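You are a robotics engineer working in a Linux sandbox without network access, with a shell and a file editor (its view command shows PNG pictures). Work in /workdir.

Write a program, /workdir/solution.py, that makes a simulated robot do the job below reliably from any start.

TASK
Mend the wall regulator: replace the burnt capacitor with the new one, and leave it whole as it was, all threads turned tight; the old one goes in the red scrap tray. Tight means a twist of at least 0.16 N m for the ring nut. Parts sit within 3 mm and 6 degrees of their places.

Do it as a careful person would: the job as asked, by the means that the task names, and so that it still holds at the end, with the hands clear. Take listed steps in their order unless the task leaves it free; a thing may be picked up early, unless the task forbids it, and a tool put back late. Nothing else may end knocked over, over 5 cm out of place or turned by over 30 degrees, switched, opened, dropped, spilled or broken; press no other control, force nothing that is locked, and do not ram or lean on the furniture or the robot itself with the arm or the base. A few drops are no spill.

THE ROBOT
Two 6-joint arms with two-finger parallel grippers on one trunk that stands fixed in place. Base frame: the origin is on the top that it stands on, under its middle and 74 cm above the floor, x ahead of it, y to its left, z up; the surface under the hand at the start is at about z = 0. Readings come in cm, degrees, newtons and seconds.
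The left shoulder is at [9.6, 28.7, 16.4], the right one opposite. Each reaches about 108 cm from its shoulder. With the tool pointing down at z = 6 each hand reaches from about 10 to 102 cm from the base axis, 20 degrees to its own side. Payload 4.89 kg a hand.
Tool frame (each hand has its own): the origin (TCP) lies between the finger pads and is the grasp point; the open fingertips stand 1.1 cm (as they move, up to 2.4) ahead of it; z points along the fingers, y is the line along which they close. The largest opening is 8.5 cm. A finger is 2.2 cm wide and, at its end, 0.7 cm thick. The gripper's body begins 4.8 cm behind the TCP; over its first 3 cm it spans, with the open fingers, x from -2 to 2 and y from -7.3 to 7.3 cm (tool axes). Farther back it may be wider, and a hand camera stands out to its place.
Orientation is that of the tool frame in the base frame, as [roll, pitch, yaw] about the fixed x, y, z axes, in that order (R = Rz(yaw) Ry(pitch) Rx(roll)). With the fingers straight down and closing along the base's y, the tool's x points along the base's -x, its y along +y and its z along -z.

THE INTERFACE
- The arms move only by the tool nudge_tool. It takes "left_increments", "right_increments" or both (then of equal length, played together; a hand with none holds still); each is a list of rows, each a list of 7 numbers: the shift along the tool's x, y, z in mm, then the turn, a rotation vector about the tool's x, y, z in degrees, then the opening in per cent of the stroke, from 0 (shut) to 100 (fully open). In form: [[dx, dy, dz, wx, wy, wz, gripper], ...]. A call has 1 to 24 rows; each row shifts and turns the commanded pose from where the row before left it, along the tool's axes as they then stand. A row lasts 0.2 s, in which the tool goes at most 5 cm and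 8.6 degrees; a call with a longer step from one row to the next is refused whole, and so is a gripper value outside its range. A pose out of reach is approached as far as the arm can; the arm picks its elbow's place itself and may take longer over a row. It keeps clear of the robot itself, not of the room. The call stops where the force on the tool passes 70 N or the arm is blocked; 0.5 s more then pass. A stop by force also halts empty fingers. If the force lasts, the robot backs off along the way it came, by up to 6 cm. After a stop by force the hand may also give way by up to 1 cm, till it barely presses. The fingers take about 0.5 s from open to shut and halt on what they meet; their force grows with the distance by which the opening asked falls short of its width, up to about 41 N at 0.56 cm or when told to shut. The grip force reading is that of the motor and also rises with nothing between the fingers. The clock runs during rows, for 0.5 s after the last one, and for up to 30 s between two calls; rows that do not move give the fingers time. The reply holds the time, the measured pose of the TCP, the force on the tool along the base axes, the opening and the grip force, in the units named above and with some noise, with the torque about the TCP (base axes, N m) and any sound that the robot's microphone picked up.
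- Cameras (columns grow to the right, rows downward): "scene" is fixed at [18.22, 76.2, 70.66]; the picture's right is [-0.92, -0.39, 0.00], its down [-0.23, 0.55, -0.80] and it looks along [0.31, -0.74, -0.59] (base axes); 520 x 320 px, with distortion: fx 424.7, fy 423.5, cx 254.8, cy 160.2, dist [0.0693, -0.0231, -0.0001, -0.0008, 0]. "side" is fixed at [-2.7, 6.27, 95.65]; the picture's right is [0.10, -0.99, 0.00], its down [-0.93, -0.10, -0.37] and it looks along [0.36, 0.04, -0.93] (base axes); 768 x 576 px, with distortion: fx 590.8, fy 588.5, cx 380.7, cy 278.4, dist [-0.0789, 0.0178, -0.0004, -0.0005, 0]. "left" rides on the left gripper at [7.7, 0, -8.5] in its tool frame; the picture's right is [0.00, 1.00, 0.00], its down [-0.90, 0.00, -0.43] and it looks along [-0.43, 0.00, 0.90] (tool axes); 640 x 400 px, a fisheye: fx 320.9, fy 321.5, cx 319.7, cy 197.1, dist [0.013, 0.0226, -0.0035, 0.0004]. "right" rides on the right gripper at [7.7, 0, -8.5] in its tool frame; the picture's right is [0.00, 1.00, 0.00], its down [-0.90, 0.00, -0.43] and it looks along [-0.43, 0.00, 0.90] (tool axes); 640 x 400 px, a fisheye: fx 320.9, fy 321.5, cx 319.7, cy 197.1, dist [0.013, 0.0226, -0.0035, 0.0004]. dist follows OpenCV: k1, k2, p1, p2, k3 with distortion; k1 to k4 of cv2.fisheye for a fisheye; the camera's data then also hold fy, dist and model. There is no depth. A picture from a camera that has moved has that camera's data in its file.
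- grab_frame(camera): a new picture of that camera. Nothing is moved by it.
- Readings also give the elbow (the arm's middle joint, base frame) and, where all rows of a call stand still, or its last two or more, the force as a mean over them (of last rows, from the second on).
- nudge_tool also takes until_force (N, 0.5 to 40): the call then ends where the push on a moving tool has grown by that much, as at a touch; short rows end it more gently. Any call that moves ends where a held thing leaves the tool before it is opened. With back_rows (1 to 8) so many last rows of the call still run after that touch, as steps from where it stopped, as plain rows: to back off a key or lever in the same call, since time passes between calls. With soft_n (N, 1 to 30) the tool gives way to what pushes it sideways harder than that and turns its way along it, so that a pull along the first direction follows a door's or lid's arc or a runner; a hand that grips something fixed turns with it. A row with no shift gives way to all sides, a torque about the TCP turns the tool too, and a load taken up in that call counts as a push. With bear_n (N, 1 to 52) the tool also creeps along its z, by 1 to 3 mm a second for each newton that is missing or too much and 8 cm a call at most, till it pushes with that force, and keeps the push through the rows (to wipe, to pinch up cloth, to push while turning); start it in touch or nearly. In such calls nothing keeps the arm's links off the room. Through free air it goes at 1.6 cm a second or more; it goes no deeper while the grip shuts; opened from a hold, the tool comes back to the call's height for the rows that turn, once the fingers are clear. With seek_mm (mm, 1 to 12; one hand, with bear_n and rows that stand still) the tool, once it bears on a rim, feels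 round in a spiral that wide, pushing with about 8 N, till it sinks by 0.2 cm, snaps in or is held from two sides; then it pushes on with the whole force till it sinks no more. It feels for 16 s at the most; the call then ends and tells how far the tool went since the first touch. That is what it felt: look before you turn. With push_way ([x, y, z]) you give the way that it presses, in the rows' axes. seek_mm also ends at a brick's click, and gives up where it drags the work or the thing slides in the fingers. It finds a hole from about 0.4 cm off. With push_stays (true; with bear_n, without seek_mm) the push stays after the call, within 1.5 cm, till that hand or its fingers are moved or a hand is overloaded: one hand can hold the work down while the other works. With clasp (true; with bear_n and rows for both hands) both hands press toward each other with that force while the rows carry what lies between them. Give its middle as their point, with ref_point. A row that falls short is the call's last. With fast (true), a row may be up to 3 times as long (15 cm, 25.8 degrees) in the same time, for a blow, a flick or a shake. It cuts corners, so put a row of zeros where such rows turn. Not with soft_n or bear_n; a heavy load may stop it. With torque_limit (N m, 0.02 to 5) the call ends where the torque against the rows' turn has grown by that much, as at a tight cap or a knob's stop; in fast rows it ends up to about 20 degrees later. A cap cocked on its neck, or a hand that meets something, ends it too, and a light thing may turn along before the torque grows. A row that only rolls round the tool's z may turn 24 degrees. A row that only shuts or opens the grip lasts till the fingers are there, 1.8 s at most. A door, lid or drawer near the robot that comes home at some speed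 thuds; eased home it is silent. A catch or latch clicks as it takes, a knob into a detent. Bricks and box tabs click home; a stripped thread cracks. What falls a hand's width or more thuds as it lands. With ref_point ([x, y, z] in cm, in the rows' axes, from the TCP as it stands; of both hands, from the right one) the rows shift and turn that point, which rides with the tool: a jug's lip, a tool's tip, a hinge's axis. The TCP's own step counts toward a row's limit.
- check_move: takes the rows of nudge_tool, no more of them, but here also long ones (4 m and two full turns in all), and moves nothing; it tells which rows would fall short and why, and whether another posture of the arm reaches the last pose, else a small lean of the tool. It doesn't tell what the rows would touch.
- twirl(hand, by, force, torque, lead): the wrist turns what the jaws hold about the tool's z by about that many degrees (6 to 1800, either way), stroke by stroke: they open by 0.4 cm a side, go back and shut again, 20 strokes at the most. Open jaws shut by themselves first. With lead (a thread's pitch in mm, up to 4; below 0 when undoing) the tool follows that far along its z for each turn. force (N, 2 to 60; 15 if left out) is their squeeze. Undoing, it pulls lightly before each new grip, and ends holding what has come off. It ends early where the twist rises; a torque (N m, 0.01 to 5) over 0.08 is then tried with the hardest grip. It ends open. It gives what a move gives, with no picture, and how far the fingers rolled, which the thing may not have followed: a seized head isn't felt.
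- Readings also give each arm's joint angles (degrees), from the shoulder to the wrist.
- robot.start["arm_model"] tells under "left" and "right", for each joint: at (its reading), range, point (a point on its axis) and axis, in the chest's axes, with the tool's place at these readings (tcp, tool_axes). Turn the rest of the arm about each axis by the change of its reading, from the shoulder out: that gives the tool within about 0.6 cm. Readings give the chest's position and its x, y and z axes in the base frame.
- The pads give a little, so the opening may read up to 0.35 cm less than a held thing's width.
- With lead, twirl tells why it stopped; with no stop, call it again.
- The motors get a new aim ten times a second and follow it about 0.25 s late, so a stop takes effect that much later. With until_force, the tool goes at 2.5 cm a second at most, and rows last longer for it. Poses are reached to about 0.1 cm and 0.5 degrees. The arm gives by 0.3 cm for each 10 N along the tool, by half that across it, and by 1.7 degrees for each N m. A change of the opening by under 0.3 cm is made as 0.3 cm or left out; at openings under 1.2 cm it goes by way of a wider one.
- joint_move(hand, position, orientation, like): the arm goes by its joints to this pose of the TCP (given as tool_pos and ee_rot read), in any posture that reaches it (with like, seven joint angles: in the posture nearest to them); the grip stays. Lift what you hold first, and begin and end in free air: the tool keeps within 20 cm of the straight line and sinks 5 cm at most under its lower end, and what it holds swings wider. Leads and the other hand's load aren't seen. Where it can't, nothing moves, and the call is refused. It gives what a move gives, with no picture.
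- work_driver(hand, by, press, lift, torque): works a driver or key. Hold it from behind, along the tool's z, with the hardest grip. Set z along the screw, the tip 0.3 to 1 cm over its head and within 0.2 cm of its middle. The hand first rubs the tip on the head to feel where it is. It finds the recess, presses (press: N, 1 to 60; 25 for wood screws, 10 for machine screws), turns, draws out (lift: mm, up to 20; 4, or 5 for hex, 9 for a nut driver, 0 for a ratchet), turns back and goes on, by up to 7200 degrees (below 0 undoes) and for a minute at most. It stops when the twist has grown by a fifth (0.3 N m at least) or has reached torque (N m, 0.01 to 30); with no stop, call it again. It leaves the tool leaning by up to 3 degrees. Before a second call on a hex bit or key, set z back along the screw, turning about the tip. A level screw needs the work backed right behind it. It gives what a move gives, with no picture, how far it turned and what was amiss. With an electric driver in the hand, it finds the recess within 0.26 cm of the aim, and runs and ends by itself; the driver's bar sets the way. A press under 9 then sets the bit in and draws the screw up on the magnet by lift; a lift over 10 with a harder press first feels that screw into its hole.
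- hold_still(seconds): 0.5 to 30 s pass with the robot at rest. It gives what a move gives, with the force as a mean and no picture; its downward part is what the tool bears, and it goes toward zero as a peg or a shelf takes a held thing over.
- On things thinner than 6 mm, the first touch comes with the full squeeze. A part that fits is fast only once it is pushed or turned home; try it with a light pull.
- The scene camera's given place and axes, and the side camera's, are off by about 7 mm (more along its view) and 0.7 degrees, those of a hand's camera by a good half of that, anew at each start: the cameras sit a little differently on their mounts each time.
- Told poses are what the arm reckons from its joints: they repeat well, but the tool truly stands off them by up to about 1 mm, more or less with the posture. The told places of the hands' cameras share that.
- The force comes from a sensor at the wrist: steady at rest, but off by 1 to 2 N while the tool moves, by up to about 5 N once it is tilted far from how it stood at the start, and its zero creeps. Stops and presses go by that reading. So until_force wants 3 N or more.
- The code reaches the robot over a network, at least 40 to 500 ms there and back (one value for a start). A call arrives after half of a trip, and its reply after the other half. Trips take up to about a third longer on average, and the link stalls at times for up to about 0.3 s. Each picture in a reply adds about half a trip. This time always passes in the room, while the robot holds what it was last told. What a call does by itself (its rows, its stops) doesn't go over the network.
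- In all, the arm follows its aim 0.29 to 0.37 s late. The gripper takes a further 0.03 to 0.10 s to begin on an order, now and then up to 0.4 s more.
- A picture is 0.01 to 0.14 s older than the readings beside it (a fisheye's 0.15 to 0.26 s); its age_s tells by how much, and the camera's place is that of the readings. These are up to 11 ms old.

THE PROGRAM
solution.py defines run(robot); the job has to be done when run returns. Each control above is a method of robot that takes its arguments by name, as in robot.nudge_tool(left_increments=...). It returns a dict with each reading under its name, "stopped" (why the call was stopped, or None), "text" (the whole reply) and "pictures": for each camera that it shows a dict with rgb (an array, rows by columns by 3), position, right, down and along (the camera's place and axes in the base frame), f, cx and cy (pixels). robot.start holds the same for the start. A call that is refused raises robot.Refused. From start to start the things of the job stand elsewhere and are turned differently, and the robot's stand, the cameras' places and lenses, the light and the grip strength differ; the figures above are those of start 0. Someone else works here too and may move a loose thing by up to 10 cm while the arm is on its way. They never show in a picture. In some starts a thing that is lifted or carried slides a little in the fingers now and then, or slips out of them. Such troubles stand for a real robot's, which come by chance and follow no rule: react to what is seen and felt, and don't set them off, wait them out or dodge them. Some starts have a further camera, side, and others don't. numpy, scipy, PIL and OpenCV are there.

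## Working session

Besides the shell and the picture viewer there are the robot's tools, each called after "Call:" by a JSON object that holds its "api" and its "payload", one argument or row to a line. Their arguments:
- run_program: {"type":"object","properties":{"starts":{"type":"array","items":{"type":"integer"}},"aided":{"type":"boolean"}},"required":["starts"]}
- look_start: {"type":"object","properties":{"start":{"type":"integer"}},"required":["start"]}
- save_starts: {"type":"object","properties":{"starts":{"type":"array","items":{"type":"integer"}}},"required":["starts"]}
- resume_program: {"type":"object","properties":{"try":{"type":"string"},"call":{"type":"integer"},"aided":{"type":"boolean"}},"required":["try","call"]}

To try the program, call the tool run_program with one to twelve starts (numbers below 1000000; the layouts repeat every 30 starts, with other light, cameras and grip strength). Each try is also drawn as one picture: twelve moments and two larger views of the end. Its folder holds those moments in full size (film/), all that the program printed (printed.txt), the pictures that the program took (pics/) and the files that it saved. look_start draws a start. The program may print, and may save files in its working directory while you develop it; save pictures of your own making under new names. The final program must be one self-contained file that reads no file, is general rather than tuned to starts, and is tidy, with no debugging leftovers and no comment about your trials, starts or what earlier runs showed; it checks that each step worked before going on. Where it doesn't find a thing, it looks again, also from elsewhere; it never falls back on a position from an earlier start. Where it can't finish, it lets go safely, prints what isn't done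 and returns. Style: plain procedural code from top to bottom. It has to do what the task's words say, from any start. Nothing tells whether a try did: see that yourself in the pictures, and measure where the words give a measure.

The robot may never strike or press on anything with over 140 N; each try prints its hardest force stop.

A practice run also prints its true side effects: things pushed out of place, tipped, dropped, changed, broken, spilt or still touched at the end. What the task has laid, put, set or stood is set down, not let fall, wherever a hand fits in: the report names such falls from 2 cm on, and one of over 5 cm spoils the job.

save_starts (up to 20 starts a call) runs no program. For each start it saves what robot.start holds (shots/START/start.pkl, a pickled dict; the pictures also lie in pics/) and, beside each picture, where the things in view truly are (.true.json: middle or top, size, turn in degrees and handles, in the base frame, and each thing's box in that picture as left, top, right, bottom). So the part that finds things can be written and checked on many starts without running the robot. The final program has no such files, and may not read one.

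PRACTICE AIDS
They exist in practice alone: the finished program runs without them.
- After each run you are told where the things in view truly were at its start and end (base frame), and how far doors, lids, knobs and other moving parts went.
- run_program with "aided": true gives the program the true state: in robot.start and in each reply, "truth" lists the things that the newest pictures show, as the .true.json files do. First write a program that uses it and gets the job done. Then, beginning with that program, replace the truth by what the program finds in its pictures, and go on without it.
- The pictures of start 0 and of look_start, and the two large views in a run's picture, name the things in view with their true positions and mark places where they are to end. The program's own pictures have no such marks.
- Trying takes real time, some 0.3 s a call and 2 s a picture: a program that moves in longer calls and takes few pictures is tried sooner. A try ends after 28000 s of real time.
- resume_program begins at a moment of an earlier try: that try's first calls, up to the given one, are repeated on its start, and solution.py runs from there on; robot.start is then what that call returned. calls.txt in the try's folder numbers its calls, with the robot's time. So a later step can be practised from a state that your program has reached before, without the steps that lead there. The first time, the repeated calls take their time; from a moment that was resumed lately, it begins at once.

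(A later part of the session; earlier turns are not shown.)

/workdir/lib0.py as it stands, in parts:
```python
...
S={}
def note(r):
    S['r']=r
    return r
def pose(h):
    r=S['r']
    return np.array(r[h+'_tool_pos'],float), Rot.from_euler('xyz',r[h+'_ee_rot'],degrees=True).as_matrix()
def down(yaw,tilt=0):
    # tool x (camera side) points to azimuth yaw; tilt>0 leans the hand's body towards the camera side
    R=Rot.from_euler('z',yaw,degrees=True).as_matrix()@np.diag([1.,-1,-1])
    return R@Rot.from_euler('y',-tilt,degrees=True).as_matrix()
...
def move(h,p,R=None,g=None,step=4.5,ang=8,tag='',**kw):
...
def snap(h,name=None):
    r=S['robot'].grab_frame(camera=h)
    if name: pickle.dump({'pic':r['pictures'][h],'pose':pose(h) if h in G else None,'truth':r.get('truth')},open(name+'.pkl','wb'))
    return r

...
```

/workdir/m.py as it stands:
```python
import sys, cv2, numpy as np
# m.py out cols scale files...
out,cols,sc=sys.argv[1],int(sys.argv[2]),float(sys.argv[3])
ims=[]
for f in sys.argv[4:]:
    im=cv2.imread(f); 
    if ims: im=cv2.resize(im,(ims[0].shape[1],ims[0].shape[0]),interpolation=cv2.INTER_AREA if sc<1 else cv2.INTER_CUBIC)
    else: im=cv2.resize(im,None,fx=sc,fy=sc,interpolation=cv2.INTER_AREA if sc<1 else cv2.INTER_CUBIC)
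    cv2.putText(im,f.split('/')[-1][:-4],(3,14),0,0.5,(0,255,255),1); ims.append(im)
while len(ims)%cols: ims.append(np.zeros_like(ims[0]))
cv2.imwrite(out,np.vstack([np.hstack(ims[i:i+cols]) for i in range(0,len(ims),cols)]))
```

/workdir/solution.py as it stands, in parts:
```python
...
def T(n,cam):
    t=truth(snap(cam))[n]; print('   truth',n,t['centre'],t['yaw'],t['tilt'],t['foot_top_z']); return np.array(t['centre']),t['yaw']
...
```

View /workdir/v/lay.png

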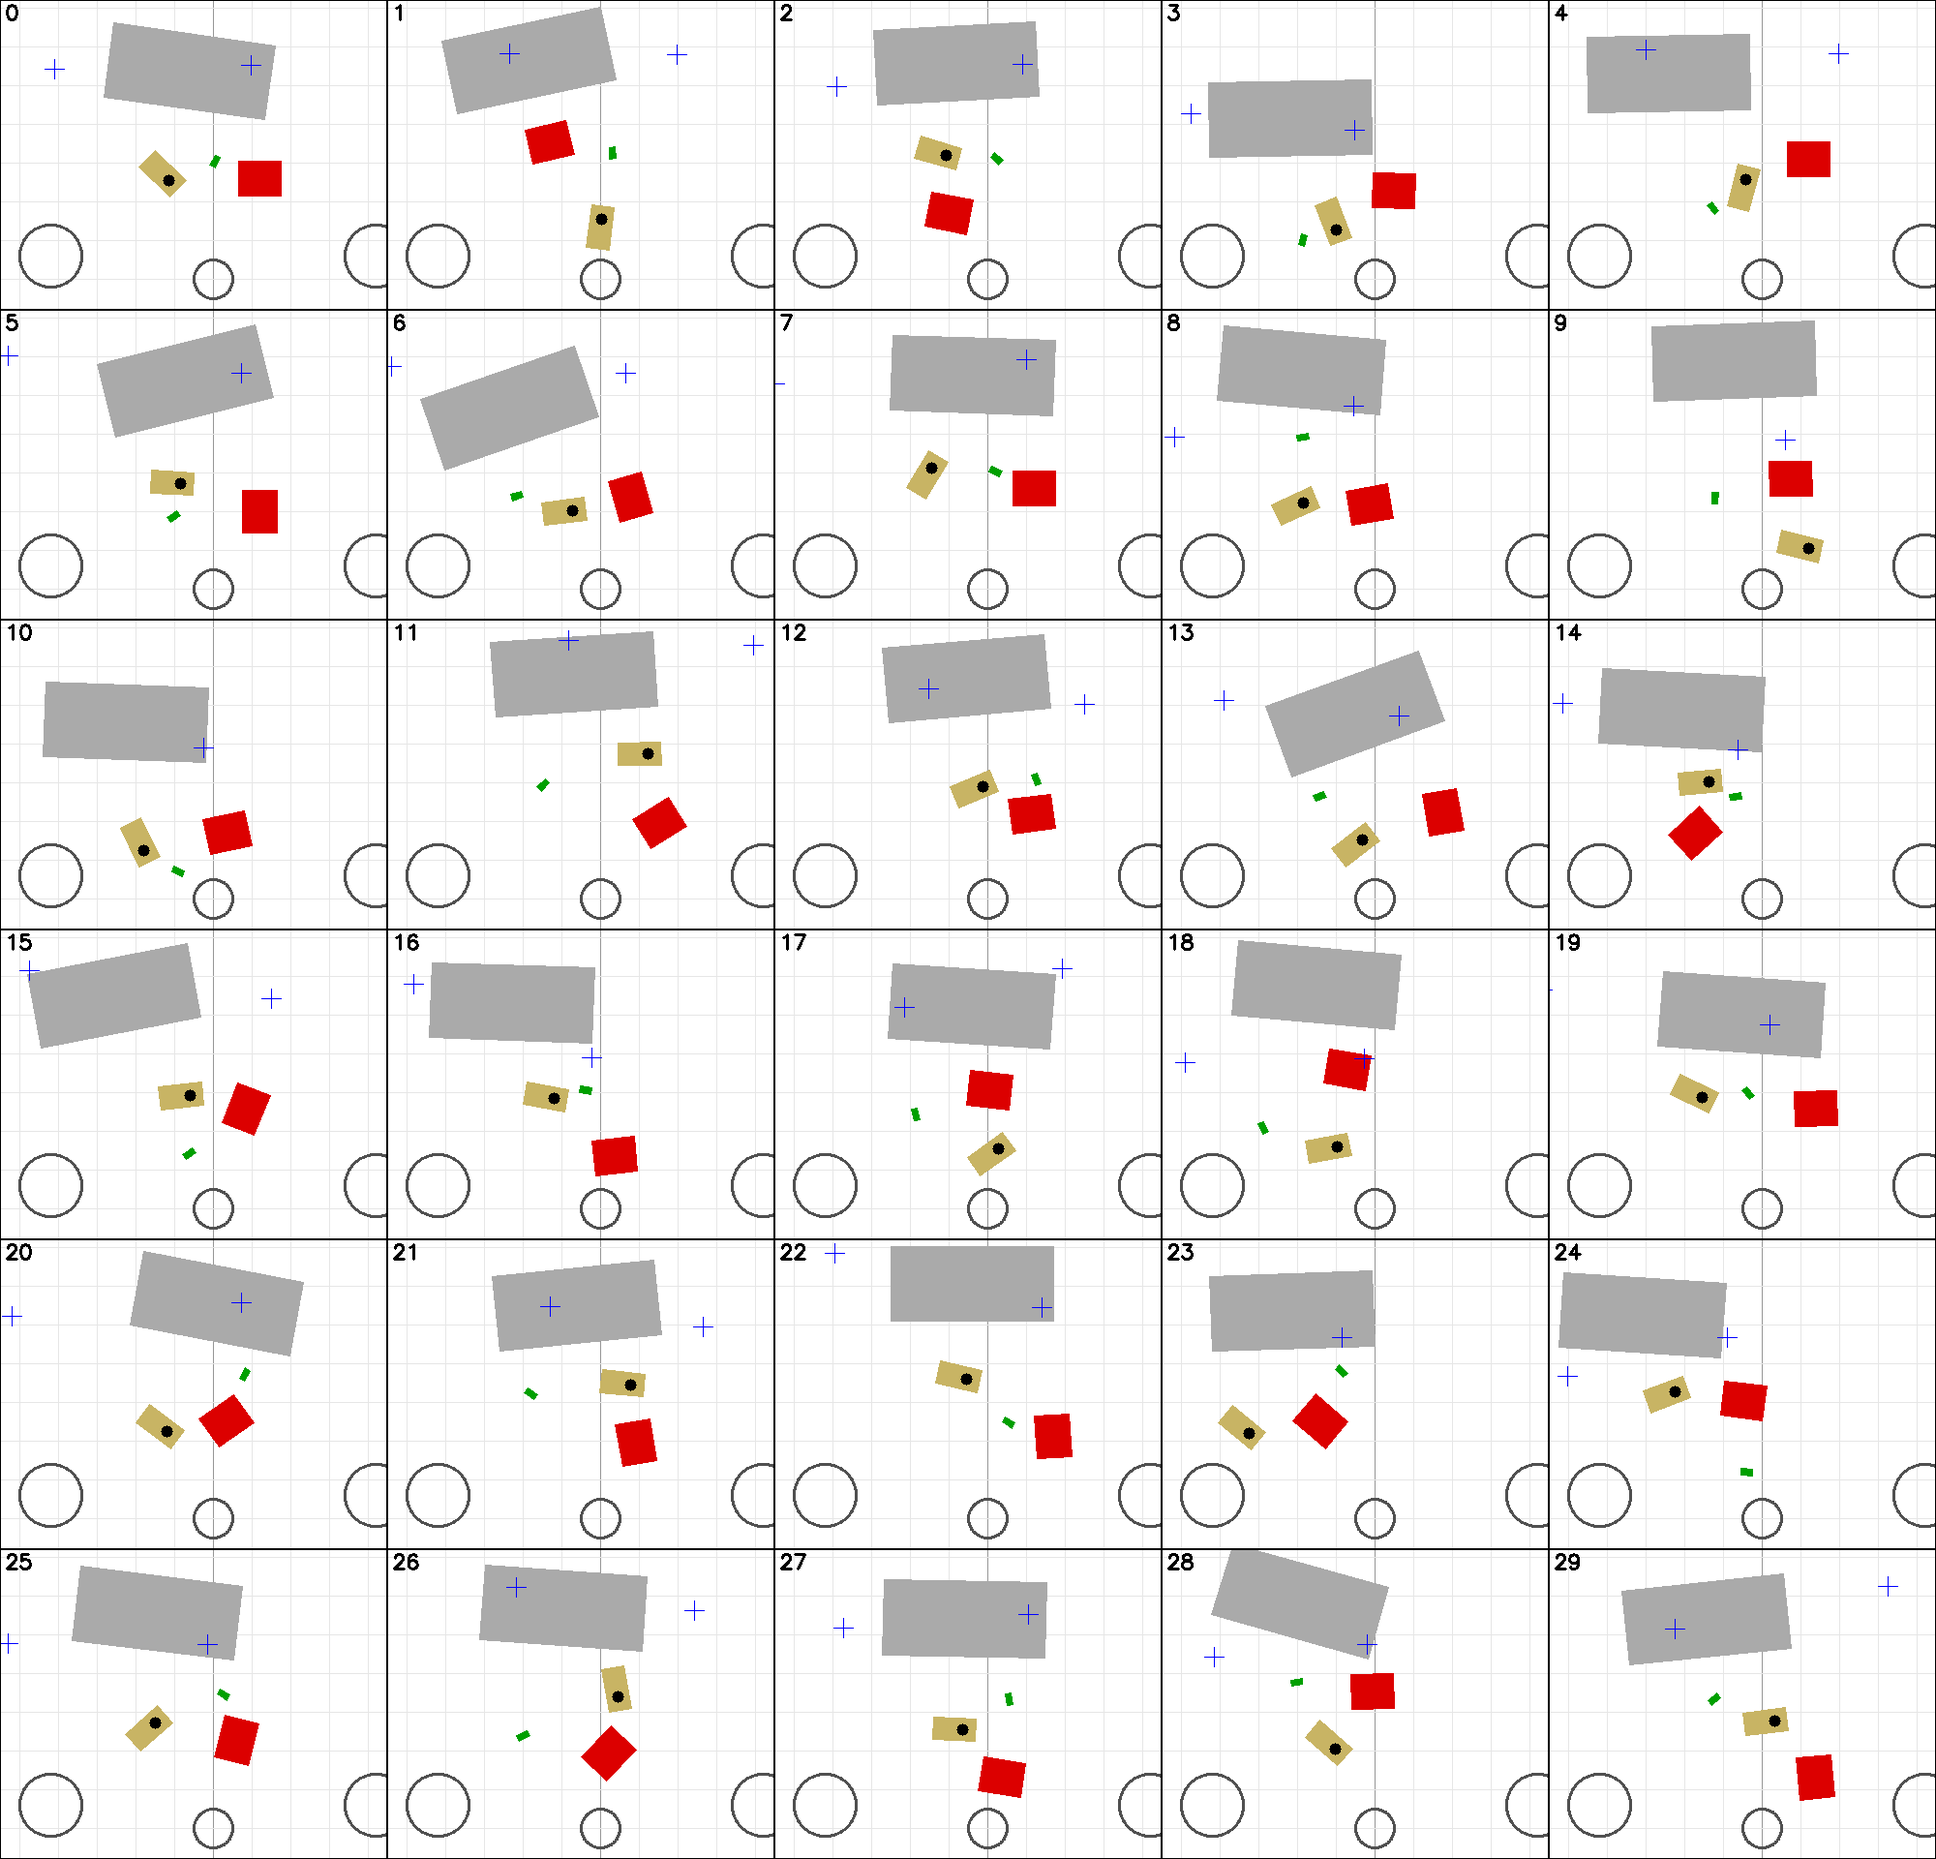

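```bash
cd /workdir; python3 -c "
import pickle,json
d=pickle.load(open('shots/0/start.pkl','rb'))
print(d.keys())
for h in ('left','right'):
    m=d['arm_model'][h]
    print(h, type(m))
    print(json.dumps(m,default=lambda o:o.tolist())[:2500])
print(d['text'][:1500])
import numpy as np
for s in range(30):
    d=pickle.load(open(f'shots/{s}/start.pkl','rb'))
    print(s,d['left_joint angles'],d['right_joint angles'],d['chest position'],d['left_tool_pos'],d['right_tool_pos'])
"; grep -h -i "fall short" runs/*/printed.txt | sed -E 's/[0-9.-]+/N/g' | cut -c1-300 | sort | uniq -c | sort -rn | head
```

```text
dict_keys(['stopped', 'text', 'time_s', 'left_tool_pos', 'left_ee_rot', 'left_force', 'left_wrist_torque', 'left_gripper_width', 'left_grip_force', 'left_joint angles', 'left_elbow', 'right_tool_pos', 'right_ee_rot', 'right_force', 'right_wrist_torque', 'right_gripper_width', 'right_grip_force', 'right_joint angles', 'right_elbow', 'chest position', 'chest axes', 'pictures', 'arm_model'])
left <class 'dict'>
{"at": [-14.94, -2.02, 0.01, 107.98, 105.94, 89.98, -14.92], "range": [[-170.0, 170.0], [-95.0, 112.0], [0.0, 0.0], [2.0, 164.0], [-66.0, 273.0], [-170.0, 170.0], [-175.0, 175.0]], "point": [[6.0, 42.0, 0.0], [9.56, 28.67, 0.0], [9.56, 28.67, 0.0], [4.73, 40.94, 42.48], [41.15, 50.65, 31.7], [44.42, 38.38, 31.7], [54.08, 40.96, 21.7]], "axis": [[0.0, 0.0, -1.0], [-0.2578, 0.9662, 0.0], [0.0, 0.0, 0.0], [-0.2578, 0.9662, 0.0], [0.2578, -0.9662, 0.0], [0.9662, 0.2578, -0.0003], [0.0003, 0.0003, 1.0]], "slides": [false, false, false, false, false, false, false], "tcp": [54.08, 40.95, 7.49], "tool_axes": [[-1.0, -0.0003, 0.0003], [-0.0003, 1.0, -0.0003], [-0.0003, -0.0003, -1.0]]}
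right <class 'dict'>
{"at": [19.95, 10.86, 0.0, 79.97, 90.83, 89.99, 19.92], "range": [[-170.0, 170.0], [-95.0, 112.0], [0.0, 0.0], [2.0, 164.0], [-66.0, 273.0], [-170.0, 170.0], [-175.0, 175.0]], "point": [[6.0, -42.0, 0.0], [1.29, -29.03, 0.0], [1.29, -29.03, 0.0], [13.29, -38.61, 41.74], [50.13, -25.24, 41.17], [45.8, -13.3, 41.17], [55.2, -9.89, 31.17]], "axis": [[0.0, 0.0, 1.0], [-0.3412, 0.94, 0.0], [0.0, 0.0, 0.0], [-0.3412, 0.94, 0.0], [0.3412, -0.94, 0.0], [-0.94, -0.3412, 0.0001], [-0.0001, 0.0001, -1.0]], "slides": [false, false, false, false, false, false, false], "tcp": [55.2, -9.89, 16.97], "tool_axes": [[-1.0, -0.0004, 0.0001], [-0.0004, 1.0, 0.0001], [-0.0001, 0.0001, -1.0]]}
time_s: 0.0
left_tool_pos: [54.07, 40.96, 23.86]
left_ee_rot: [180.0, 0.0, 180.0]
left_force: [-0.1, 0.0, -0.1]
left_wrist_torque: [0.0, -0.02, 0.0]
left_gripper_width: 8.53
left_grip_force: 0.0
left_joint angles: [-14.9, -2.0, 0.0, 108.0, 105.9, 90.0, -14.9]
left_elbow: [4.69, 40.9, 58.89]
right_tool_pos: [55.2, -9.89, 33.37]
right_ee_rot: [180.0, 0.0, 180.0]
right_force: [0.0, 0.1, 0.2]
right_wrist_torque: [-0.02, 0.01, 0.01]
right_gripper_width: 8.53
right_grip_force: 0.1
right_joint angles: [19.9, 10.9, 0.0, 80.0, 90.8, 90.0, 19.9]
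right_elbow: [13.29, -38.59, 58.11]
chest position: [-0.0, 0.01, 16.4]
chest axes: [[1.0, 0.0, 0.0], [0.0, 1.0, 0.0], [0.0, 0.0, 1.0]]
0 [-14.9, -2.0, 0.0, 108.0, 105.9, 90.0, -14.9] [19.9, 10.9, 0.0, 80.0, 90.8, 90.0, 19.9] [-0.0, 0.01, 16.4] [54.07, 40.96, 23.86] [55.2, -9.89, 33.37]
1 [5.6, 6.3, 0.0, 89.6, 95.9, 90.0, 5.6] [9.3, 8.4, 0.0, 91.3, 99.7, 90.0, 9.3] [0.01, -0.01, 16.42] [58.12, 23.42, 30.43] [57.98, -19.87, 27.62]
2 [-13.7, -8.9, 0.0, 112.5, 103.6, 90.0, -13.7] [20.6, 11.7, 0.0, 82.8, 94.7, 89.9, 20.6] [0.0, 0.01, 16.4] [49.55, 38.86, 24.95] [55.37, -9.12, 30.78]
3 [-29.8, -19.4, 0.0, 119.7, 100.3, 90.0, -29.8] [41.9, 9.5, 0.0, 90.8, 100.4, 90.0, 41.9] [-0.0, 0.0, 16.4] [42.58, 47.49, 25.29] [38.48, 5.13, 27.11]
4 [-1.5, 4.8, 0.0, 88.0, 92.8, 89.9, -1.4] [9.4, 8.9, 0.0, 92.3, 101.2, 90.0, 9.4] [0.0, -0.0, 16.39] [59.09, 29.92, 32.66] [58.05, -19.77, 26.6]
5 [-25.3, 6.7, 0.0, 93.6, 100.4, 90.0, -25.4] [22.0, 13.6, 0.0, 83.5, 97.1, 89.9, 22.1] [0.0, -0.02, 16.39] [60.18, 52.8, 27.37] [55.56, -7.47, 28.63]
6 [-27.7, 2.5, 0.0, 92.1, 94.6, 90.0, -27.8] [22.7, 14.1, 0.0, 80.4, 94.5, 89.9, 22.8] [-0.0, -0.01, 16.4] [57.35, 53.8, 31.44] [55.66, -6.62, 30.32]
7 [-31.7, -3.2, 0.0, 95.1, 91.9, 90.0, -31.7] [18.6, 15.8, 0.0, 80.5, 96.2, 90.0, 18.6] [-0.0, -0.01, 16.4] [52.86, 55.14, 33.31] [59.1, -10.05, 28.77]
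8 [-38.9, -24.0, 0.0, 109.0, 85.1, 90.0, -38.9] [36.7, 16.9, 0.0, 79.7, 96.6, 90.0, 36.7] [0.01, 0.01, 16.4] [39.14, 51.54, 34.45] [47.11, 5.35, 28.34]
9 [42.7, 9.8, 0.0, 81.9, 91.7, 90.0, 42.7] [-45.6, -9.6, 0.0, 109.8, 100.4, 90.0, -45.5] [-0.0, 0.0, 16.4] [38.37, -6.13, 32.98] [44.65, -62.27, 27.15]
10 [-37.7, -0.8, 0.0, 102.5, 101.7, 90.0, -37.7] [39.5, 5.8, 0.0, 85.9, 91.8, 90.1, 39.5] [-0.0, 0.01, 16.4] [52.02, 60.63, 26.72] [38.83, 2.36, 33.37]
11 [18.1, 27.2, 0.0, 71.4, 98.6, 89.9, 18.1] [-10.8, 13.3, 0.0, 89.5, 102.8, 90.1, -10.7] [-0.03, -0.01, 16.39] [66.65, 8.07, 24.08] [65.47, -39.72, 24.91]
12 [15.2, 7.4, 0.0, 97.0, 104.3, 90.0, 15.2] [4.4, -5.2, 0.0, 95.2, 89.9, 90.0, 4.4] [-0.01, -0.01, 16.42] [54.02, 15.05, 24.63] [50.14, -25.17, 34.53]
13 [-13.3, -7.5, 0.0, 107.1, 99.7, 90.0, -13.3] [26.7, 6.6, 0.0, 98.9, 105.6, 90.0, 26.7] [-0.0, -0.0, 16.39] [51.04, 38.86, 27.8] [47.02, -6.34, 23.89]
14 [-29.2, -7.3, 0.0, 105.2, 97.9, 90.0, -29.2] [42.7, 9.8, 0.0, 79.3, 89.2, 90.0, 42.7] [0.01, -0.01, 16.4] [50.43, 51.48, 28.99] [38.38, 6.12, 34.69]
15 [-19.5, 6.6, 0.0, 83.0, 89.7, 89.8, -19.3] [15.1, 5.7, 0.0, 85.6, 91.1, 90.0, 15.1] [0.0, 0.0, 16.39] [61.5, 47.32, 34.67] [54.02, -15.18, 33.63]
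16 [-21.8, 1.9, 0.0, 93.6, 95.5, 90.0, -21.8] [39.3, 5.6, 0.0, 85.5, 91.2, 90.0, 39.3] [0.01, -0.01, 16.4] [57.84, 48.24, 30.91] [38.83, 2.15, 33.73]
17 [8.8, -1.0, 0.0, 93.6, 92.7, 89.9, 8.7] [9.3, 14.3, 0.0, 88.2, 102.5, 90.0, 9.4] [-0.01, -0.01, 16.41] [51.83, 21.33, 32.88] [61.82, -19.25, 24.92]
18 [-36.9, -27.0, 0.0, 124.6, 97.6, 90.0, -36.9] [39.8, 6.2, 0.0, 85.0, 91.2, 90.0, 39.8] [-0.0, -0.0, 16.4] [37.67, 49.0, 24.86] [38.74, 2.72, 33.62]
19 [-31.3, 4.1, 0.0, 101.7, 105.8, 90.0, -31.3] [30.5, 9.6, 0.0, 87.7, 97.2, 90.0, 30.5] [0.01, -0.0, 16.39] [56.34, 56.9, 23.9] [47.4, -2.07, 29.17]
20 [-28.7, -4.8, 0.0, 104.0, 99.2, 90.0, -28.8] [22.1, 14.1, 0.0, 85.6, 99.6, 89.9, 22.1] [0.01, 0.0, 16.41] [52.01, 51.89, 28.3] [55.53, -7.38, 26.81]
21 [17.2, 9.5, 0.0, 94.6, 104.0, 90.0, 17.2] [2.7, -6.6, 0.0, 103.5, 97.0, 89.9, 2.6] [-0.01, -0.01, 16.38] [54.58, 12.93, 24.61] [49.4, -26.54, 29.71]
22 [-10.0, 16.8, 0.0, 82.4, 99.2, 90.0, -10.0] [16.1, 6.8, 0.0, 85.5, 92.2, 90.0, 16.1] [0.01, -0.01, 16.4] [68.4, 39.34, 26.58] [54.33, -14.07, 32.87]
23 [-75.1, -13.2, 0.0, 106.1, 92.9, 90.0, -75.1] [39.1, 20.3, 0.0, 79.3, 99.6, 90.0, 39.2] [-0.02, -0.01, 16.4] [29.11, 76.69, 31.6] [46.72, 8.43, 25.54]
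24 [-39.9, -28.9, 0.0, 121.1, 92.1, 89.9, -40.0] [39.4, 20.0, 0.0, 67.7, 87.6, 89.9, 39.4] [-0.0, -0.0, 16.41] [36.55, 50.06, 27.89] [46.63, 8.79, 33.7]
25 [-33.0, -9.9, 0.0, 113.5, 103.6, 90.0, -33.0] [33.5, 13.3, 0.0, 85.4, 98.8, 90.0, 33.4] [-0.02, 0.0, 16.42] [47.55, 52.93, 24.84] [47.47, 1.5, 27.6]
26 [7.0, 12.4, 0.0, 79.4, 91.8, 90.0, 7.0] [4.7, 4.5, 0.0, 99.5, 104.1, 90.0, 4.8] [-0.01, 0.01, 16.41] [62.24, 21.6, 32.51] [56.11, -24.42, 25.08]
27 [-10.9, -7.2, 0.0, 97.4, 90.2, 89.9, -11.0] [19.3, 10.3, 0.0, 83.8, 94.1, 90.0, 19.2] [0.01, 0.01, 16.4] [51.6, 37.1, 34.19] [55.09, -10.6, 31.23]
28 [-19.5, -17.9, 0.0, 116.4, 98.5, 90.0, -19.5] [33.7, 13.4, 0.0, 84.0, 97.5, 90.0, 33.7] [-0.01, 0.01, 16.38] [44.13, 41.3, 26.81] [47.43, 1.8, 28.5]
29 [7.7, -2.1, 0.0, 92.8, 90.7, 90.0, 7.6] [-4.1, 8.7, 0.0, 82.0, 90.7, 90.0, -4.1] [-0.0, -0.01, 16.38] [51.44, 22.35, 34.19] [62.43, -32.63, 33.77]
      1 {'stopped': None, 'text': 'left hand would fall short: row N (row N: the arm would meet the other arm; short by N cm and N degrees; no clear posture reaches the last pose from here; it does with the tool turned by [N, N, N] degrees about the base axes)', 'left hand would fall short': 'row N (row N: 
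```

```bash
cd /workdir; cat > exp.py <<'EOF'

BASE={'left':np.array([6.,42]),'right':np.array([6.,-42])}
def unwrap(h,p,yaw):
    d=np.array(p[:2])-BASE[h]; s=1 if h=='right' else -1
    head=np.degrees(np.arctan2(d[1],d[0])-s*np.arcsin(min(1,13.4/np.hypot(*d))))
    return head+(yaw-head)%360
def run(robot):
    t0=time.time()
    S['robot']=robot; note(robot.start)
    move('right',pose('right')[0]*[1,1,0]+[0,0,36],down(180))
    move('left',pose('left')[0]*[1,1,0]+[0,0,36],down(180))
    rest_={'left':[45,50,36],'right':[45,-50,36]}
    for h in rest_: move(h,rest_[h],down(180))
    for c in('scene','side','left','right'): snap(c)
    rng=np.random.default_rng(0); out=[]
    for h in('right','left'):
        s=1 if h=='left' else -1
        hub=np.array([36,5*s,20.])
        move(h,hub,down(180))
        for i in range(450):
            p=np.array([rng.uniform(5,40),rng.uniform(-35,40)*s,rng.uniform(2.5,9)])
            if i%3==0: p[0]=rng.uniform(5,18);p[1]=rng.uniform(-20,20)
            yaw=rng.uniform(0,360); tilt=rng.choice([0,0,rng.uniform(-30,40)])
            p0,R0=pose(h); y0=unwrap(h,p0,180); y1=unwrap(h,p,yaw)
            pts=[(hub,down((y0+y1)/2)),(hub,down(y1,tilt)),(p,down(y1,tilt))]
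            rows=[]
            for q,R in pts:
                rows.append([*map(float,R0.T@(q-p0)*10),*map(float,np.degrees(Rot.from_matrix(R0.T@R).as_rotvec())),70]); p0,R0=q,R
            t=robot.check_move(**{h+'_increments':rows})['text']
            out.append((h,p,yaw,tilt,t))
            if i<25: print(h,p.round(1),round(yaw),round(tilt),t[:330])
        move(h,rest_[h],down(180))
    pickle.dump(out,open('scan.pkl','wb'))
    print(time.time()-t0)
EOF
cat lib0.py exp.py > solution.py
```

```text
(no output)
```

Call:
{"api": "run_program", "payload": {
  "starts": [22],
  "aided": true
}}

```text
start 22: the program ran to its end; ended at 229 s after 912 calls; force stops 0; side effects: none; picture: runs/019_start22/film.png
truly, at the start (base frame, cm): regulator base middle [36.5, 7.4, 2.8], turned -103.0 degrees; new capacitor middle [24.7, -5.5, 1.1], turned -31.0 degrees; regulator cover middle [36.5, 7.4, 1.9], turned -103.0 degrees; ring nut middle [36.0, 5.3, 3.9], turned -103.0 degrees; speed knob middle [36.0, 5.3, 5.4], turned -103.0 degrees; red scrap tray top [21.1, -17.0, 0.4], turned -176.0 degrees; regulator leaflet middle [60.6, 4.0, 13.3], turned -90.0 degrees
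truly, at the end (base frame, cm): regulator base middle [36.5, 7.4, 2.8], turned -103.0 degrees; new capacitor middle [24.7, -5.5, 1.1], turned -31.0 degrees; regulator cover middle [36.5, 7.4, 1.9], turned -103.0 degrees; ring nut middle [36.0, 5.3, 3.9], turned -103.0 degrees; speed knob middle [36.0, 5.3, 5.4], turned -103.0 degrees; red scrap tray top [21.1, -17.0, 0.4], turned -176.0 degrees
very row is in reach
left [15.8 11.   6.7] 110 0 every row is in reach
left [15.3 -7.5  5.4] 356 0 every row is in reach
left [37.1  8.4  4.8] 273 0 every row is in reach
left [  8.9 -14.6   6.2] 339 -16 left hand would fall short: row 3 (row 3: the arm would meet the robot's body; short by 1.8 cm and 0.0 degrees; no clear posture reaches the last pose from here; it does with the tool turned by [13.0, -5.0, 4.0] degrees about the base axes)
left [25.8 -4.5  4.5] 6 33 every row is in reach
left [24.7 22.6  6.8] 321 0 every row is in reach
left [ 10.7 -19.2   3.8] 259 39 left hand would fall short: row 3 (row 3: the arm would meet the other arm; short by 17.0 cm and 0.0 degrees; no clear posture reaches the last pose from here)
left [34.7  2.1  7.1] 116 0 every row is in reach
left [32.3 -8.4  6.4] 286 0 every row is in reach
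left [10.1 -1.3  7.8] 308 0 left hand would fall short: row 2, 3 (row 2: joint 6 at its end (1 is at the shoulder); short by 0.1 cm and 23.0 degrees; another posture of the arm reaches the last pose)
left [32.3 37.8  4.4] 213 33 left hand would fall short: row 3 (row 3: the arm would meet the robot's body; short by 9.0 cm and 0.0 degrees; another posture of the arm reaches the last pose)
left [ 5.8 26.7  7.8] 234 0 left hand would fall short: row 3 (row 3: the arm would meet the robot's body; short by 8.7 cm and 0.0 degrees; no clear posture reaches the last pose from here; it does with the tool turned by [24.0, -18.0, 0.0] degrees about the base axes)
left [11.5  8.2  4.9] 158 0 every row is in reach
left [11.6  6.2  3.9] 224 0 every row is in reach
left [10.3 39.4  5. ] 180 0 left hand would fall short: row 3 (row 3: the arm would meet the robot's body; short by 17.9 cm and 0.0 degrees; no clear posture reaches the last pose from here)
left [  8.2 -12.7   8.1] 235 0 every row is in reach
left [31.3  0.4  8.6] 53 0 every row is in reach
left [ 32.6 -26.1   6.1] 282 0 every row is in reach
left [15.9 12.5  5.1] 43 0 every row is in reach
left [33.8 27.8  5.2] 78 0 every row is in reach
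left [16.7 25.4  6.5] 78 -1 left hand would fall short: row 3 (row 3: the arm would meet the robot's body; short by 1.0 cm and 0.0 degrees; no clear posture reaches the last pose from here; it does with the tool turned by [3.0, 15.0, 0.0] degrees about the base axes)
left [ 15.1 -17.7   4.8] 190 -20 every row is in reach
 t 229.2 left [45.15, 50.04, 35.96] [-179.8, 0.0, -180.0] F [-0.2, 0.3, 0.1] T [-0.04, -0.03, 0.02] w 8.53 0.1 stop 
163.54276251792908
```

```bash
cd /workdir; ls runs/019_start22 runs/019_start22/pics; cat > kin.py <<'EOF'
import pickle,re,numpy as np
from lib0 import down
from collections import Counter
out=pickle.load(open('runs/019_start22/scan.pkl','rb'))
def links(h,p,R):
    s=1 if h=='right' else -1
    B=np.array([6,-42*s,0.]); Z=np.array([0,0,1.])
    w2=p-24.2*R[:,2]; d=w2-B; rho=np.hypot(*d[:2])
    hd=np.arctan2(d[1],d[0])-s*np.arcsin(min(1,13.4/rho))
    er=np.array([np.cos(hd),np.sin(hd),0]); en=np.cross(Z,er); et=s*en
    a5=np.cross(en,R[:,2]); a5/=np.linalg.norm(a5)
    w1=w2+10*a5; f=w1-12.7*et
    r,z=(f-B)@er,f[2]-16.4; L=np.hypot(r,z)
    c=np.clip((42.5**2+L*L-39.2**2)/(85*L),-1,1)
    a=np.arctan2(z,r)+np.arccos(c)
    sh=B+16.4*Z; el=sh+42.5*(np.cos(a)*er+np.sin(a)*Z)
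    j6=np.degrees(np.arctan2(np.cross(a5,R[:,0])@R[:,2],a5@R[:,0]))
    return dict(B=B,sh=sh,sh2=sh+13.8*et,el2=el+13.8*et,el=el+.7*et,f=f,w1=w1,w2=w2,fl=p-14.2*R[:,2],p=p,cam=p+R@[7.7,0,-8.5],L=L,rho=rho,j6=j6,j2=90-np.degrees(a),hd=np.degrees(hd))
if __name__=='__main__':
    C=Counter()
    D=[]
    for h,p,yaw,tilt,t in out:
        m=re.search(r'\(row (\d): ([^;(]*)',t)
        k='ok' if not m else m.group(1)+' '+m.group(2)
        C[k]+=1
        sh=re.search(r'short by ([\d.]+) cm',t)
        D.append((h,p,yaw,tilt,k,float(sh.group(1)) if sh else 0))
    print(C)
    pickle.dump(D,open('v/scan.pkl','wb'))
    import cv2
    k=9; im=np.full((50*k,2*85*k,3),255,np.uint8)
    for h,p,yaw,tilt,kk,sh in D:
        if tilt!=0 or kk.startswith(('1','2')) or 'joint' in kk: continue
        o=0 if h=='left' else 85*k
        P=lambda q:(int((42-q[1])*k)+o,int((45-q[0])*k))
        col=(0,160,0) if kk=='ok' else (0,0,255) if 'body' in kk else (255,0,0)
        cv2.circle(im,P(p),3,col,-1); cv2.line(im,P(p),P(p+1.5*down(yaw)[:,0]),col)
        cv2.circle(im,P([0,0]),5*k,(0,0,0));cv2.circle(im,P([6,42]),7*k,(0,0,0));cv2.circle(im,P([6,-42]),7*k,(0,0,0))
    cv2.imwrite('v/scan.png',im)
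EOF
python3 kin.py; python3 m.py v/a.png 2 1.2 runs/019_start22/pics/*scene.png runs/019_start22/pics/*side.png runs/019_start22/pics/*left.png runs/019_start22/pics/*right.png
```

```text
runs/019_start22:
calls.txt
film
film.png
pics
printed.txt
scan.pkl
solution.py

runs/019_start22/pics:
000_left.json
000_left.png
000_right.json
000_right.png
000_scene.json
000_scene.png
000_side.json
000_side.png
006_scene.json
006_scene.png
007_side.json
007_side.png
008_left.json
008_left.png
009_right.json
009_right.png
Counter({'ok': 589, "3 the arm would meet the robot's body": 124, '3 the arm would meet the other arm': 111, '2 joint 6 at its end ': 72, '3 joint 6 at its end ': 3, '3 joint 3, 6 at its end ': 1})
```

View /workdir/v/scan.png

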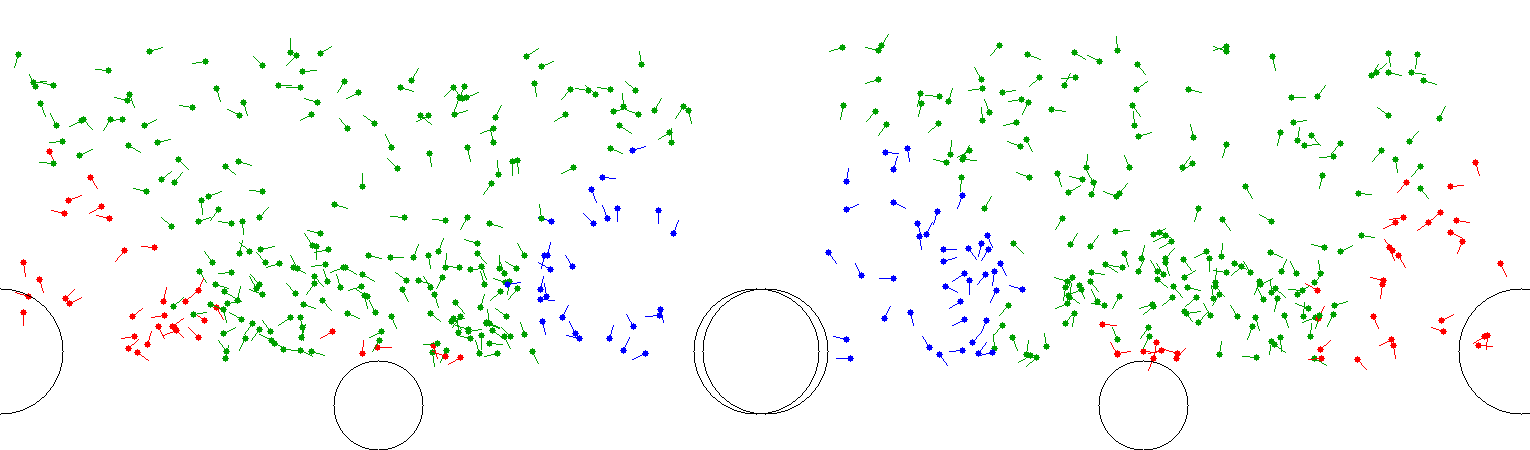

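View /workdir/runs/019_start22/film.png

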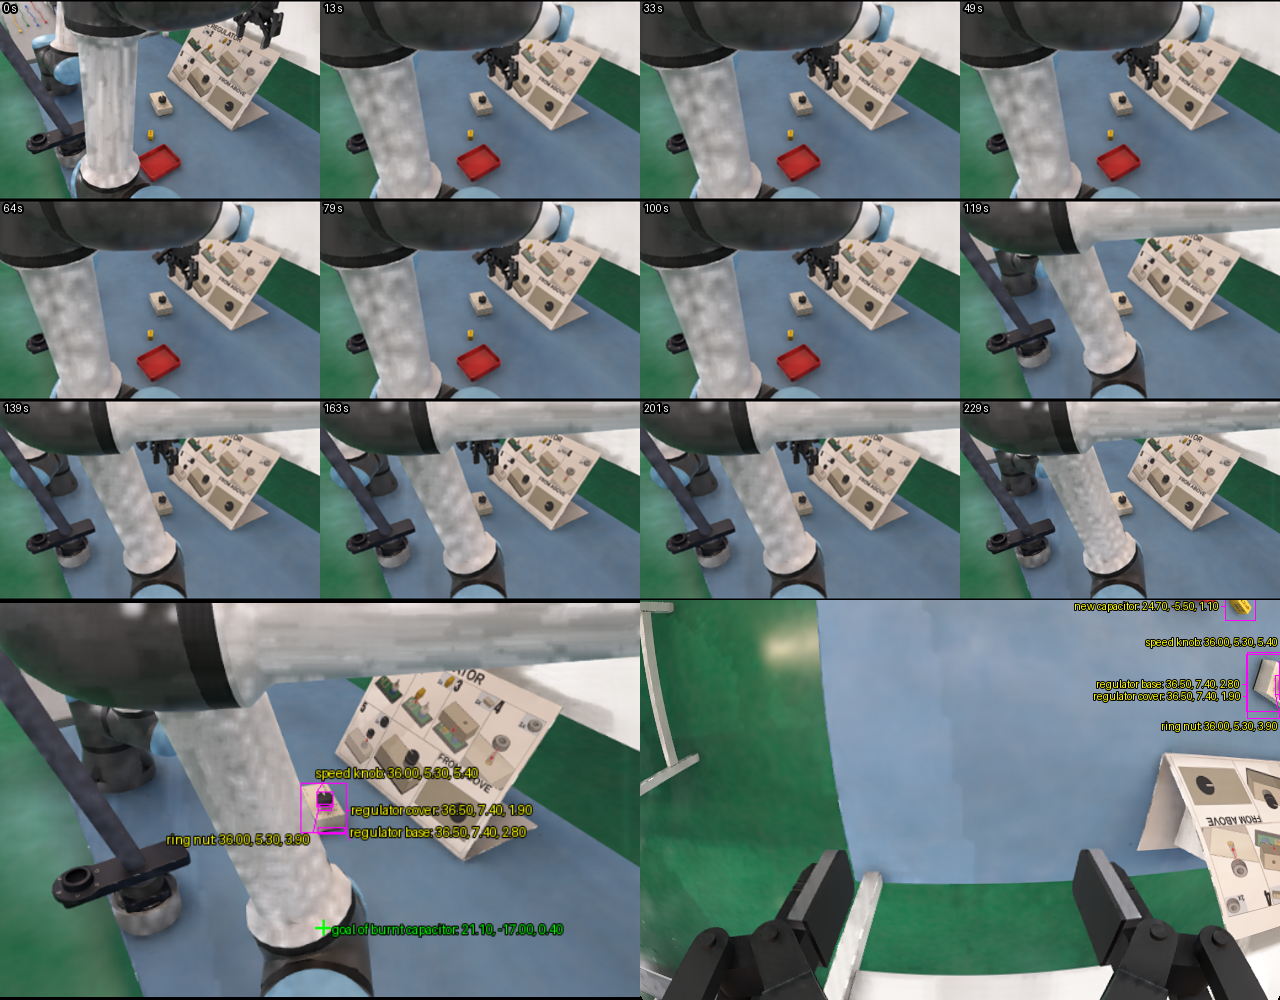

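```bash
cd /workdir; cat > kinfit.py <<'EOF'
import pickle,numpy as np
from kin import links
from lib0 import down
D=[d for d in pickle.load(open('v/scan.pkl','rb')) if 'joint' not in d[4]]
def seg(a,b,n=9): return a+np.linspace(0,1,n)[:,None]*(b-a)
def dist(A,B): return np.linalg.norm(A[:,None]-B[None],axis=2).min()
def parts(h,p,R):
    k=links(h,p,R)
    return dict(base=seg(k['B'],k['sh']),shoulder=seg(k['sh'],k['sh2']),upper=seg(k['sh2'],k['el2'],20),elbow=seg(k['el2'],k['el']),fore=seg(k['el'],k['f'],20),w1=seg(k['f'],k['w1']),w2=seg(k['w1'],k['w2']),w3=seg(k['w2'],k['fl']),palm=seg(k['fl'],p-7*R[:,2]),
      knuck=seg(p-6*R[:,2]-4.5*R[:,1],p-6*R[:,2]+4.5*R[:,1]),tips=seg(p-3*R[:,1],p+3*R[:,1]),cam=k['cam'][None]),k
F=[];names=None
for h,p,yaw,tilt,k,sh in D:
    o='left' if h=='right' else 'right'
    A,kk=parts(h,p,down(yaw,tilt)); O,_=parts(o,np.array([45,50 if o=='left' else -50,36.]),down(180))
    f={}
    mast=seg(np.zeros(3),np.array([0,0,95.]),60)
    for a in('upper','elbow','fore','w1','w2','w3','palm','knuck','tips','cam'):
        f['mast-'+a]=dist(A[a],mast)
        for b in('base','shoulder','upper'):
            f['o'+b+'-'+a]=dist(A[a],O[b])
            if a not in('upper','elbow','fore'): f[b+'-'+a]=dist(A[a],A[b])
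    f['L']=kk['L']; f['rho']=kk['rho']
    F.append(f)
names=list(F[0]); X=np.array([[f[n] for n in names] for f in F]); ok=np.array([d[4]=='ok' for d in D]); body=np.array(['body' in d[4] for d in D])
lo=X[ok].min(0)
left=~ok
for it in range(12):
    cov=((X<lo)&left[:,None]).sum(0); j=cov.argmax()
    if cov[j]==0: break
    m=(X[:,j]<lo[j])&left
    print(names[j],round(lo[j],1),cov[j],'body',(m&body).sum(),'next oks',np.sort(X[ok,j])[:4].round(1)); left&=~m
for i in np.where(left)[0]:
    r=X[i]-lo; j=np.argsort(r)[:3]
    print(D[i][0],D[i][1].round(1),round(D[i][2]),round(D[i][3]),D[i][4][-12:],D[i][5],[(names[k],round(X[i,k],1),round(r[k],1)) for k in j])
print({n:round(l,1) for n,l in zip(names,lo) if l<16})
EOF
python3 kinfit.py
```

```text
oupper-palm 13.7 95 body 0 next oks [13.7 13.8 13.8 13.9]
base-w2 20.1 76 body 76 next oks [20.1 20.3 20.3 20.6]
mast-palm 7.2 17 body 17 next oks [7.2 7.4 7.6 7.8]
shoulder-palm 14.7 15 body 15 next oks [14.7 15.8 16.5 16.5]
oshoulder-cam 10.4 7 body 0 next oks [10.4 11.6 11.6 12. ]
mast-w1 3.7 6 body 6 next oks [3.7 3.7 4.  4. ]
obase-fore 36.8 4 body 0 next oks [36.8 39.1 40.6 41. ]
oshoulder-knuck 11.3 3 body 0 next oks [11.3 11.4 11.6 11.6]
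shoulder-cam 11.0 3 body 3 next oks [11.  11.3 12.4 12.6]
mast-tips 5.6 2 body 2 next oks [5.6 5.7 6.2 6.2]
mast-w2 3.7 1 body 1 next oks [3.7 3.7 3.9 3.9]
right [8.9 4.5 2.5] 268 0 robot's body 0.9 [('mast-knuck', np.float64(6.4), np.float64(1.7)), ('mast-tips', np.float64(7.5), np.float64(1.9)), ('mast-palm', np.float64(10.0), np.float64(2.8))]
right [28.1 28.6  6.3] 265 0 he other arm 1.0 [('oshoulder-knuck', np.float64(11.3), np.float64(0.0)), ('oupper-knuck', np.float64(11.3), np.float64(0.0)), ('oupper-w1', np.float64(15.9), np.float64(0.4))]
left [ 28.2 -28.3   6.9] 287 0 he other arm 0.6 [('oshoulder-knuck', np.float64(11.4), np.float64(0.0)), ('oupper-knuck', np.float64(11.4), np.float64(0.0)), ('oupper-w1', np.float64(16.2), np.float64(0.7))]
left [ 6.6 -6.2  5.9] 198 0 robot's body 0.3 [('mast-knuck', np.float64(5.6), np.float64(0.8)), ('mast-w2', np.float64(4.6), np.float64(0.9)), ('mast-tips', np.float64(6.6), np.float64(0.9))]
left [10.6 -0.4  3.3] 283 -2 robot's body 0.6 [('mast-knuck', np.float64(6.2), np.float64(1.5)), ('mast-tips', np.float64(7.7), np.float64(2.1)), ('mast-palm', np.float64(10.4), np.float64(3.2))]
left [8.2 5.1 5.4] 122 0 robot's body 1.1 [('mast-knuck', np.float64(5.1), np.float64(0.4)), ('mast-tips', np.float64(6.7), np.float64(1.0)), ('mast-palm', np.float64(9.6), np.float64(2.4))]
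{'mast-upper': np.float64(8.9), 'mast-elbow': np.float64(9.1), 'mast-fore': np.float64(10.8), 'mast-w1': np.float64(3.7), 'base-w1': np.float64(15.1), 'shoulder-w1': np.float64(15.0), 'oupper-w1': np.float64(15.6), 'upper-w1': np.float64(13.9), 'mast-w2': np.float64(3.7), 'shoulder-w2': np.float64(15.0), 'oupper-w2': np.float64(11.6), 'upper-w2': np.float64(13.9), 'mast-w3': np.float64(7.1), 'oshoulder-w3': np.float64(14.0), 'shoulder-w3': np.float64(15.8), 'oupper-w3': np.float64(11.6), 'upper-w3': np.float64(15.8), 'mast-palm': np.float64(7.2), 'oshoulder-palm': np.float64(13.8), 'shoulder-palm': np.float64(14.7), 'oupper-palm': np.float64(13.7), 'upper-palm': np.float64(14.7), 'mast-knuck': np.float64(4.8), 'oshoulder-knuck': np.float64(11.3), 'shoulder-knuck': np.float64(12.7), 'oupper-knuck': np.float64(11.3), 'upper-knuck': np.float64(12.7), 'mast-tips': np.float64(5.6), 'oshoulder-tips': np.float64(14.7), 'shoulder-tips': np.float64(14.5), 'oupper-tips': np.float64(14.7), 'upper-tips': np.float64(14.5), 'mast-cam': np.float64(2.9), 'base-cam': np.float64(13.7), 'oshoulder-cam': np.float64(10.4), 'shoulder-cam': np.float64(11.0), 'oupper-cam': np.float64(10.4), 'upper-cam': np.float64(11.0), 'L': np.float64(15.0)}
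```

```bash
cd /workdir; ls runs/010_start29/pics runs/011_start29/pics runs/012_start29/pics runs/017_start29/pics | grep png | tr '\n' ' '; python3 m.py v/a.png 3 1 $(ls runs/010_start29/pics/*.png | grep -v -e scene -e side | tail -12)
```

```text
065_left.png 069_right.png 070_left.png 072_right.png 073_left.png 080_right.png 084_right.png 092_left.png 094_right.png 095_left.png 104_right.png 107_right.png 110_left.png 111_left.png 121_right.png 124_left.png 127_left.png 129_right.png 152_left.png 153_right.png 155_left.png 085_right.png 105_right.png 108_left.png 111_left.png 112_right.png 245_right.png 248_right.png 254_right.png 261_right.png 262_right.png 270_right.png 286_right.png 295_right.png 303_right.png 304_right.png 306_right.png 311_right.png 314_right.png 315_right.png 341_right.png 
```

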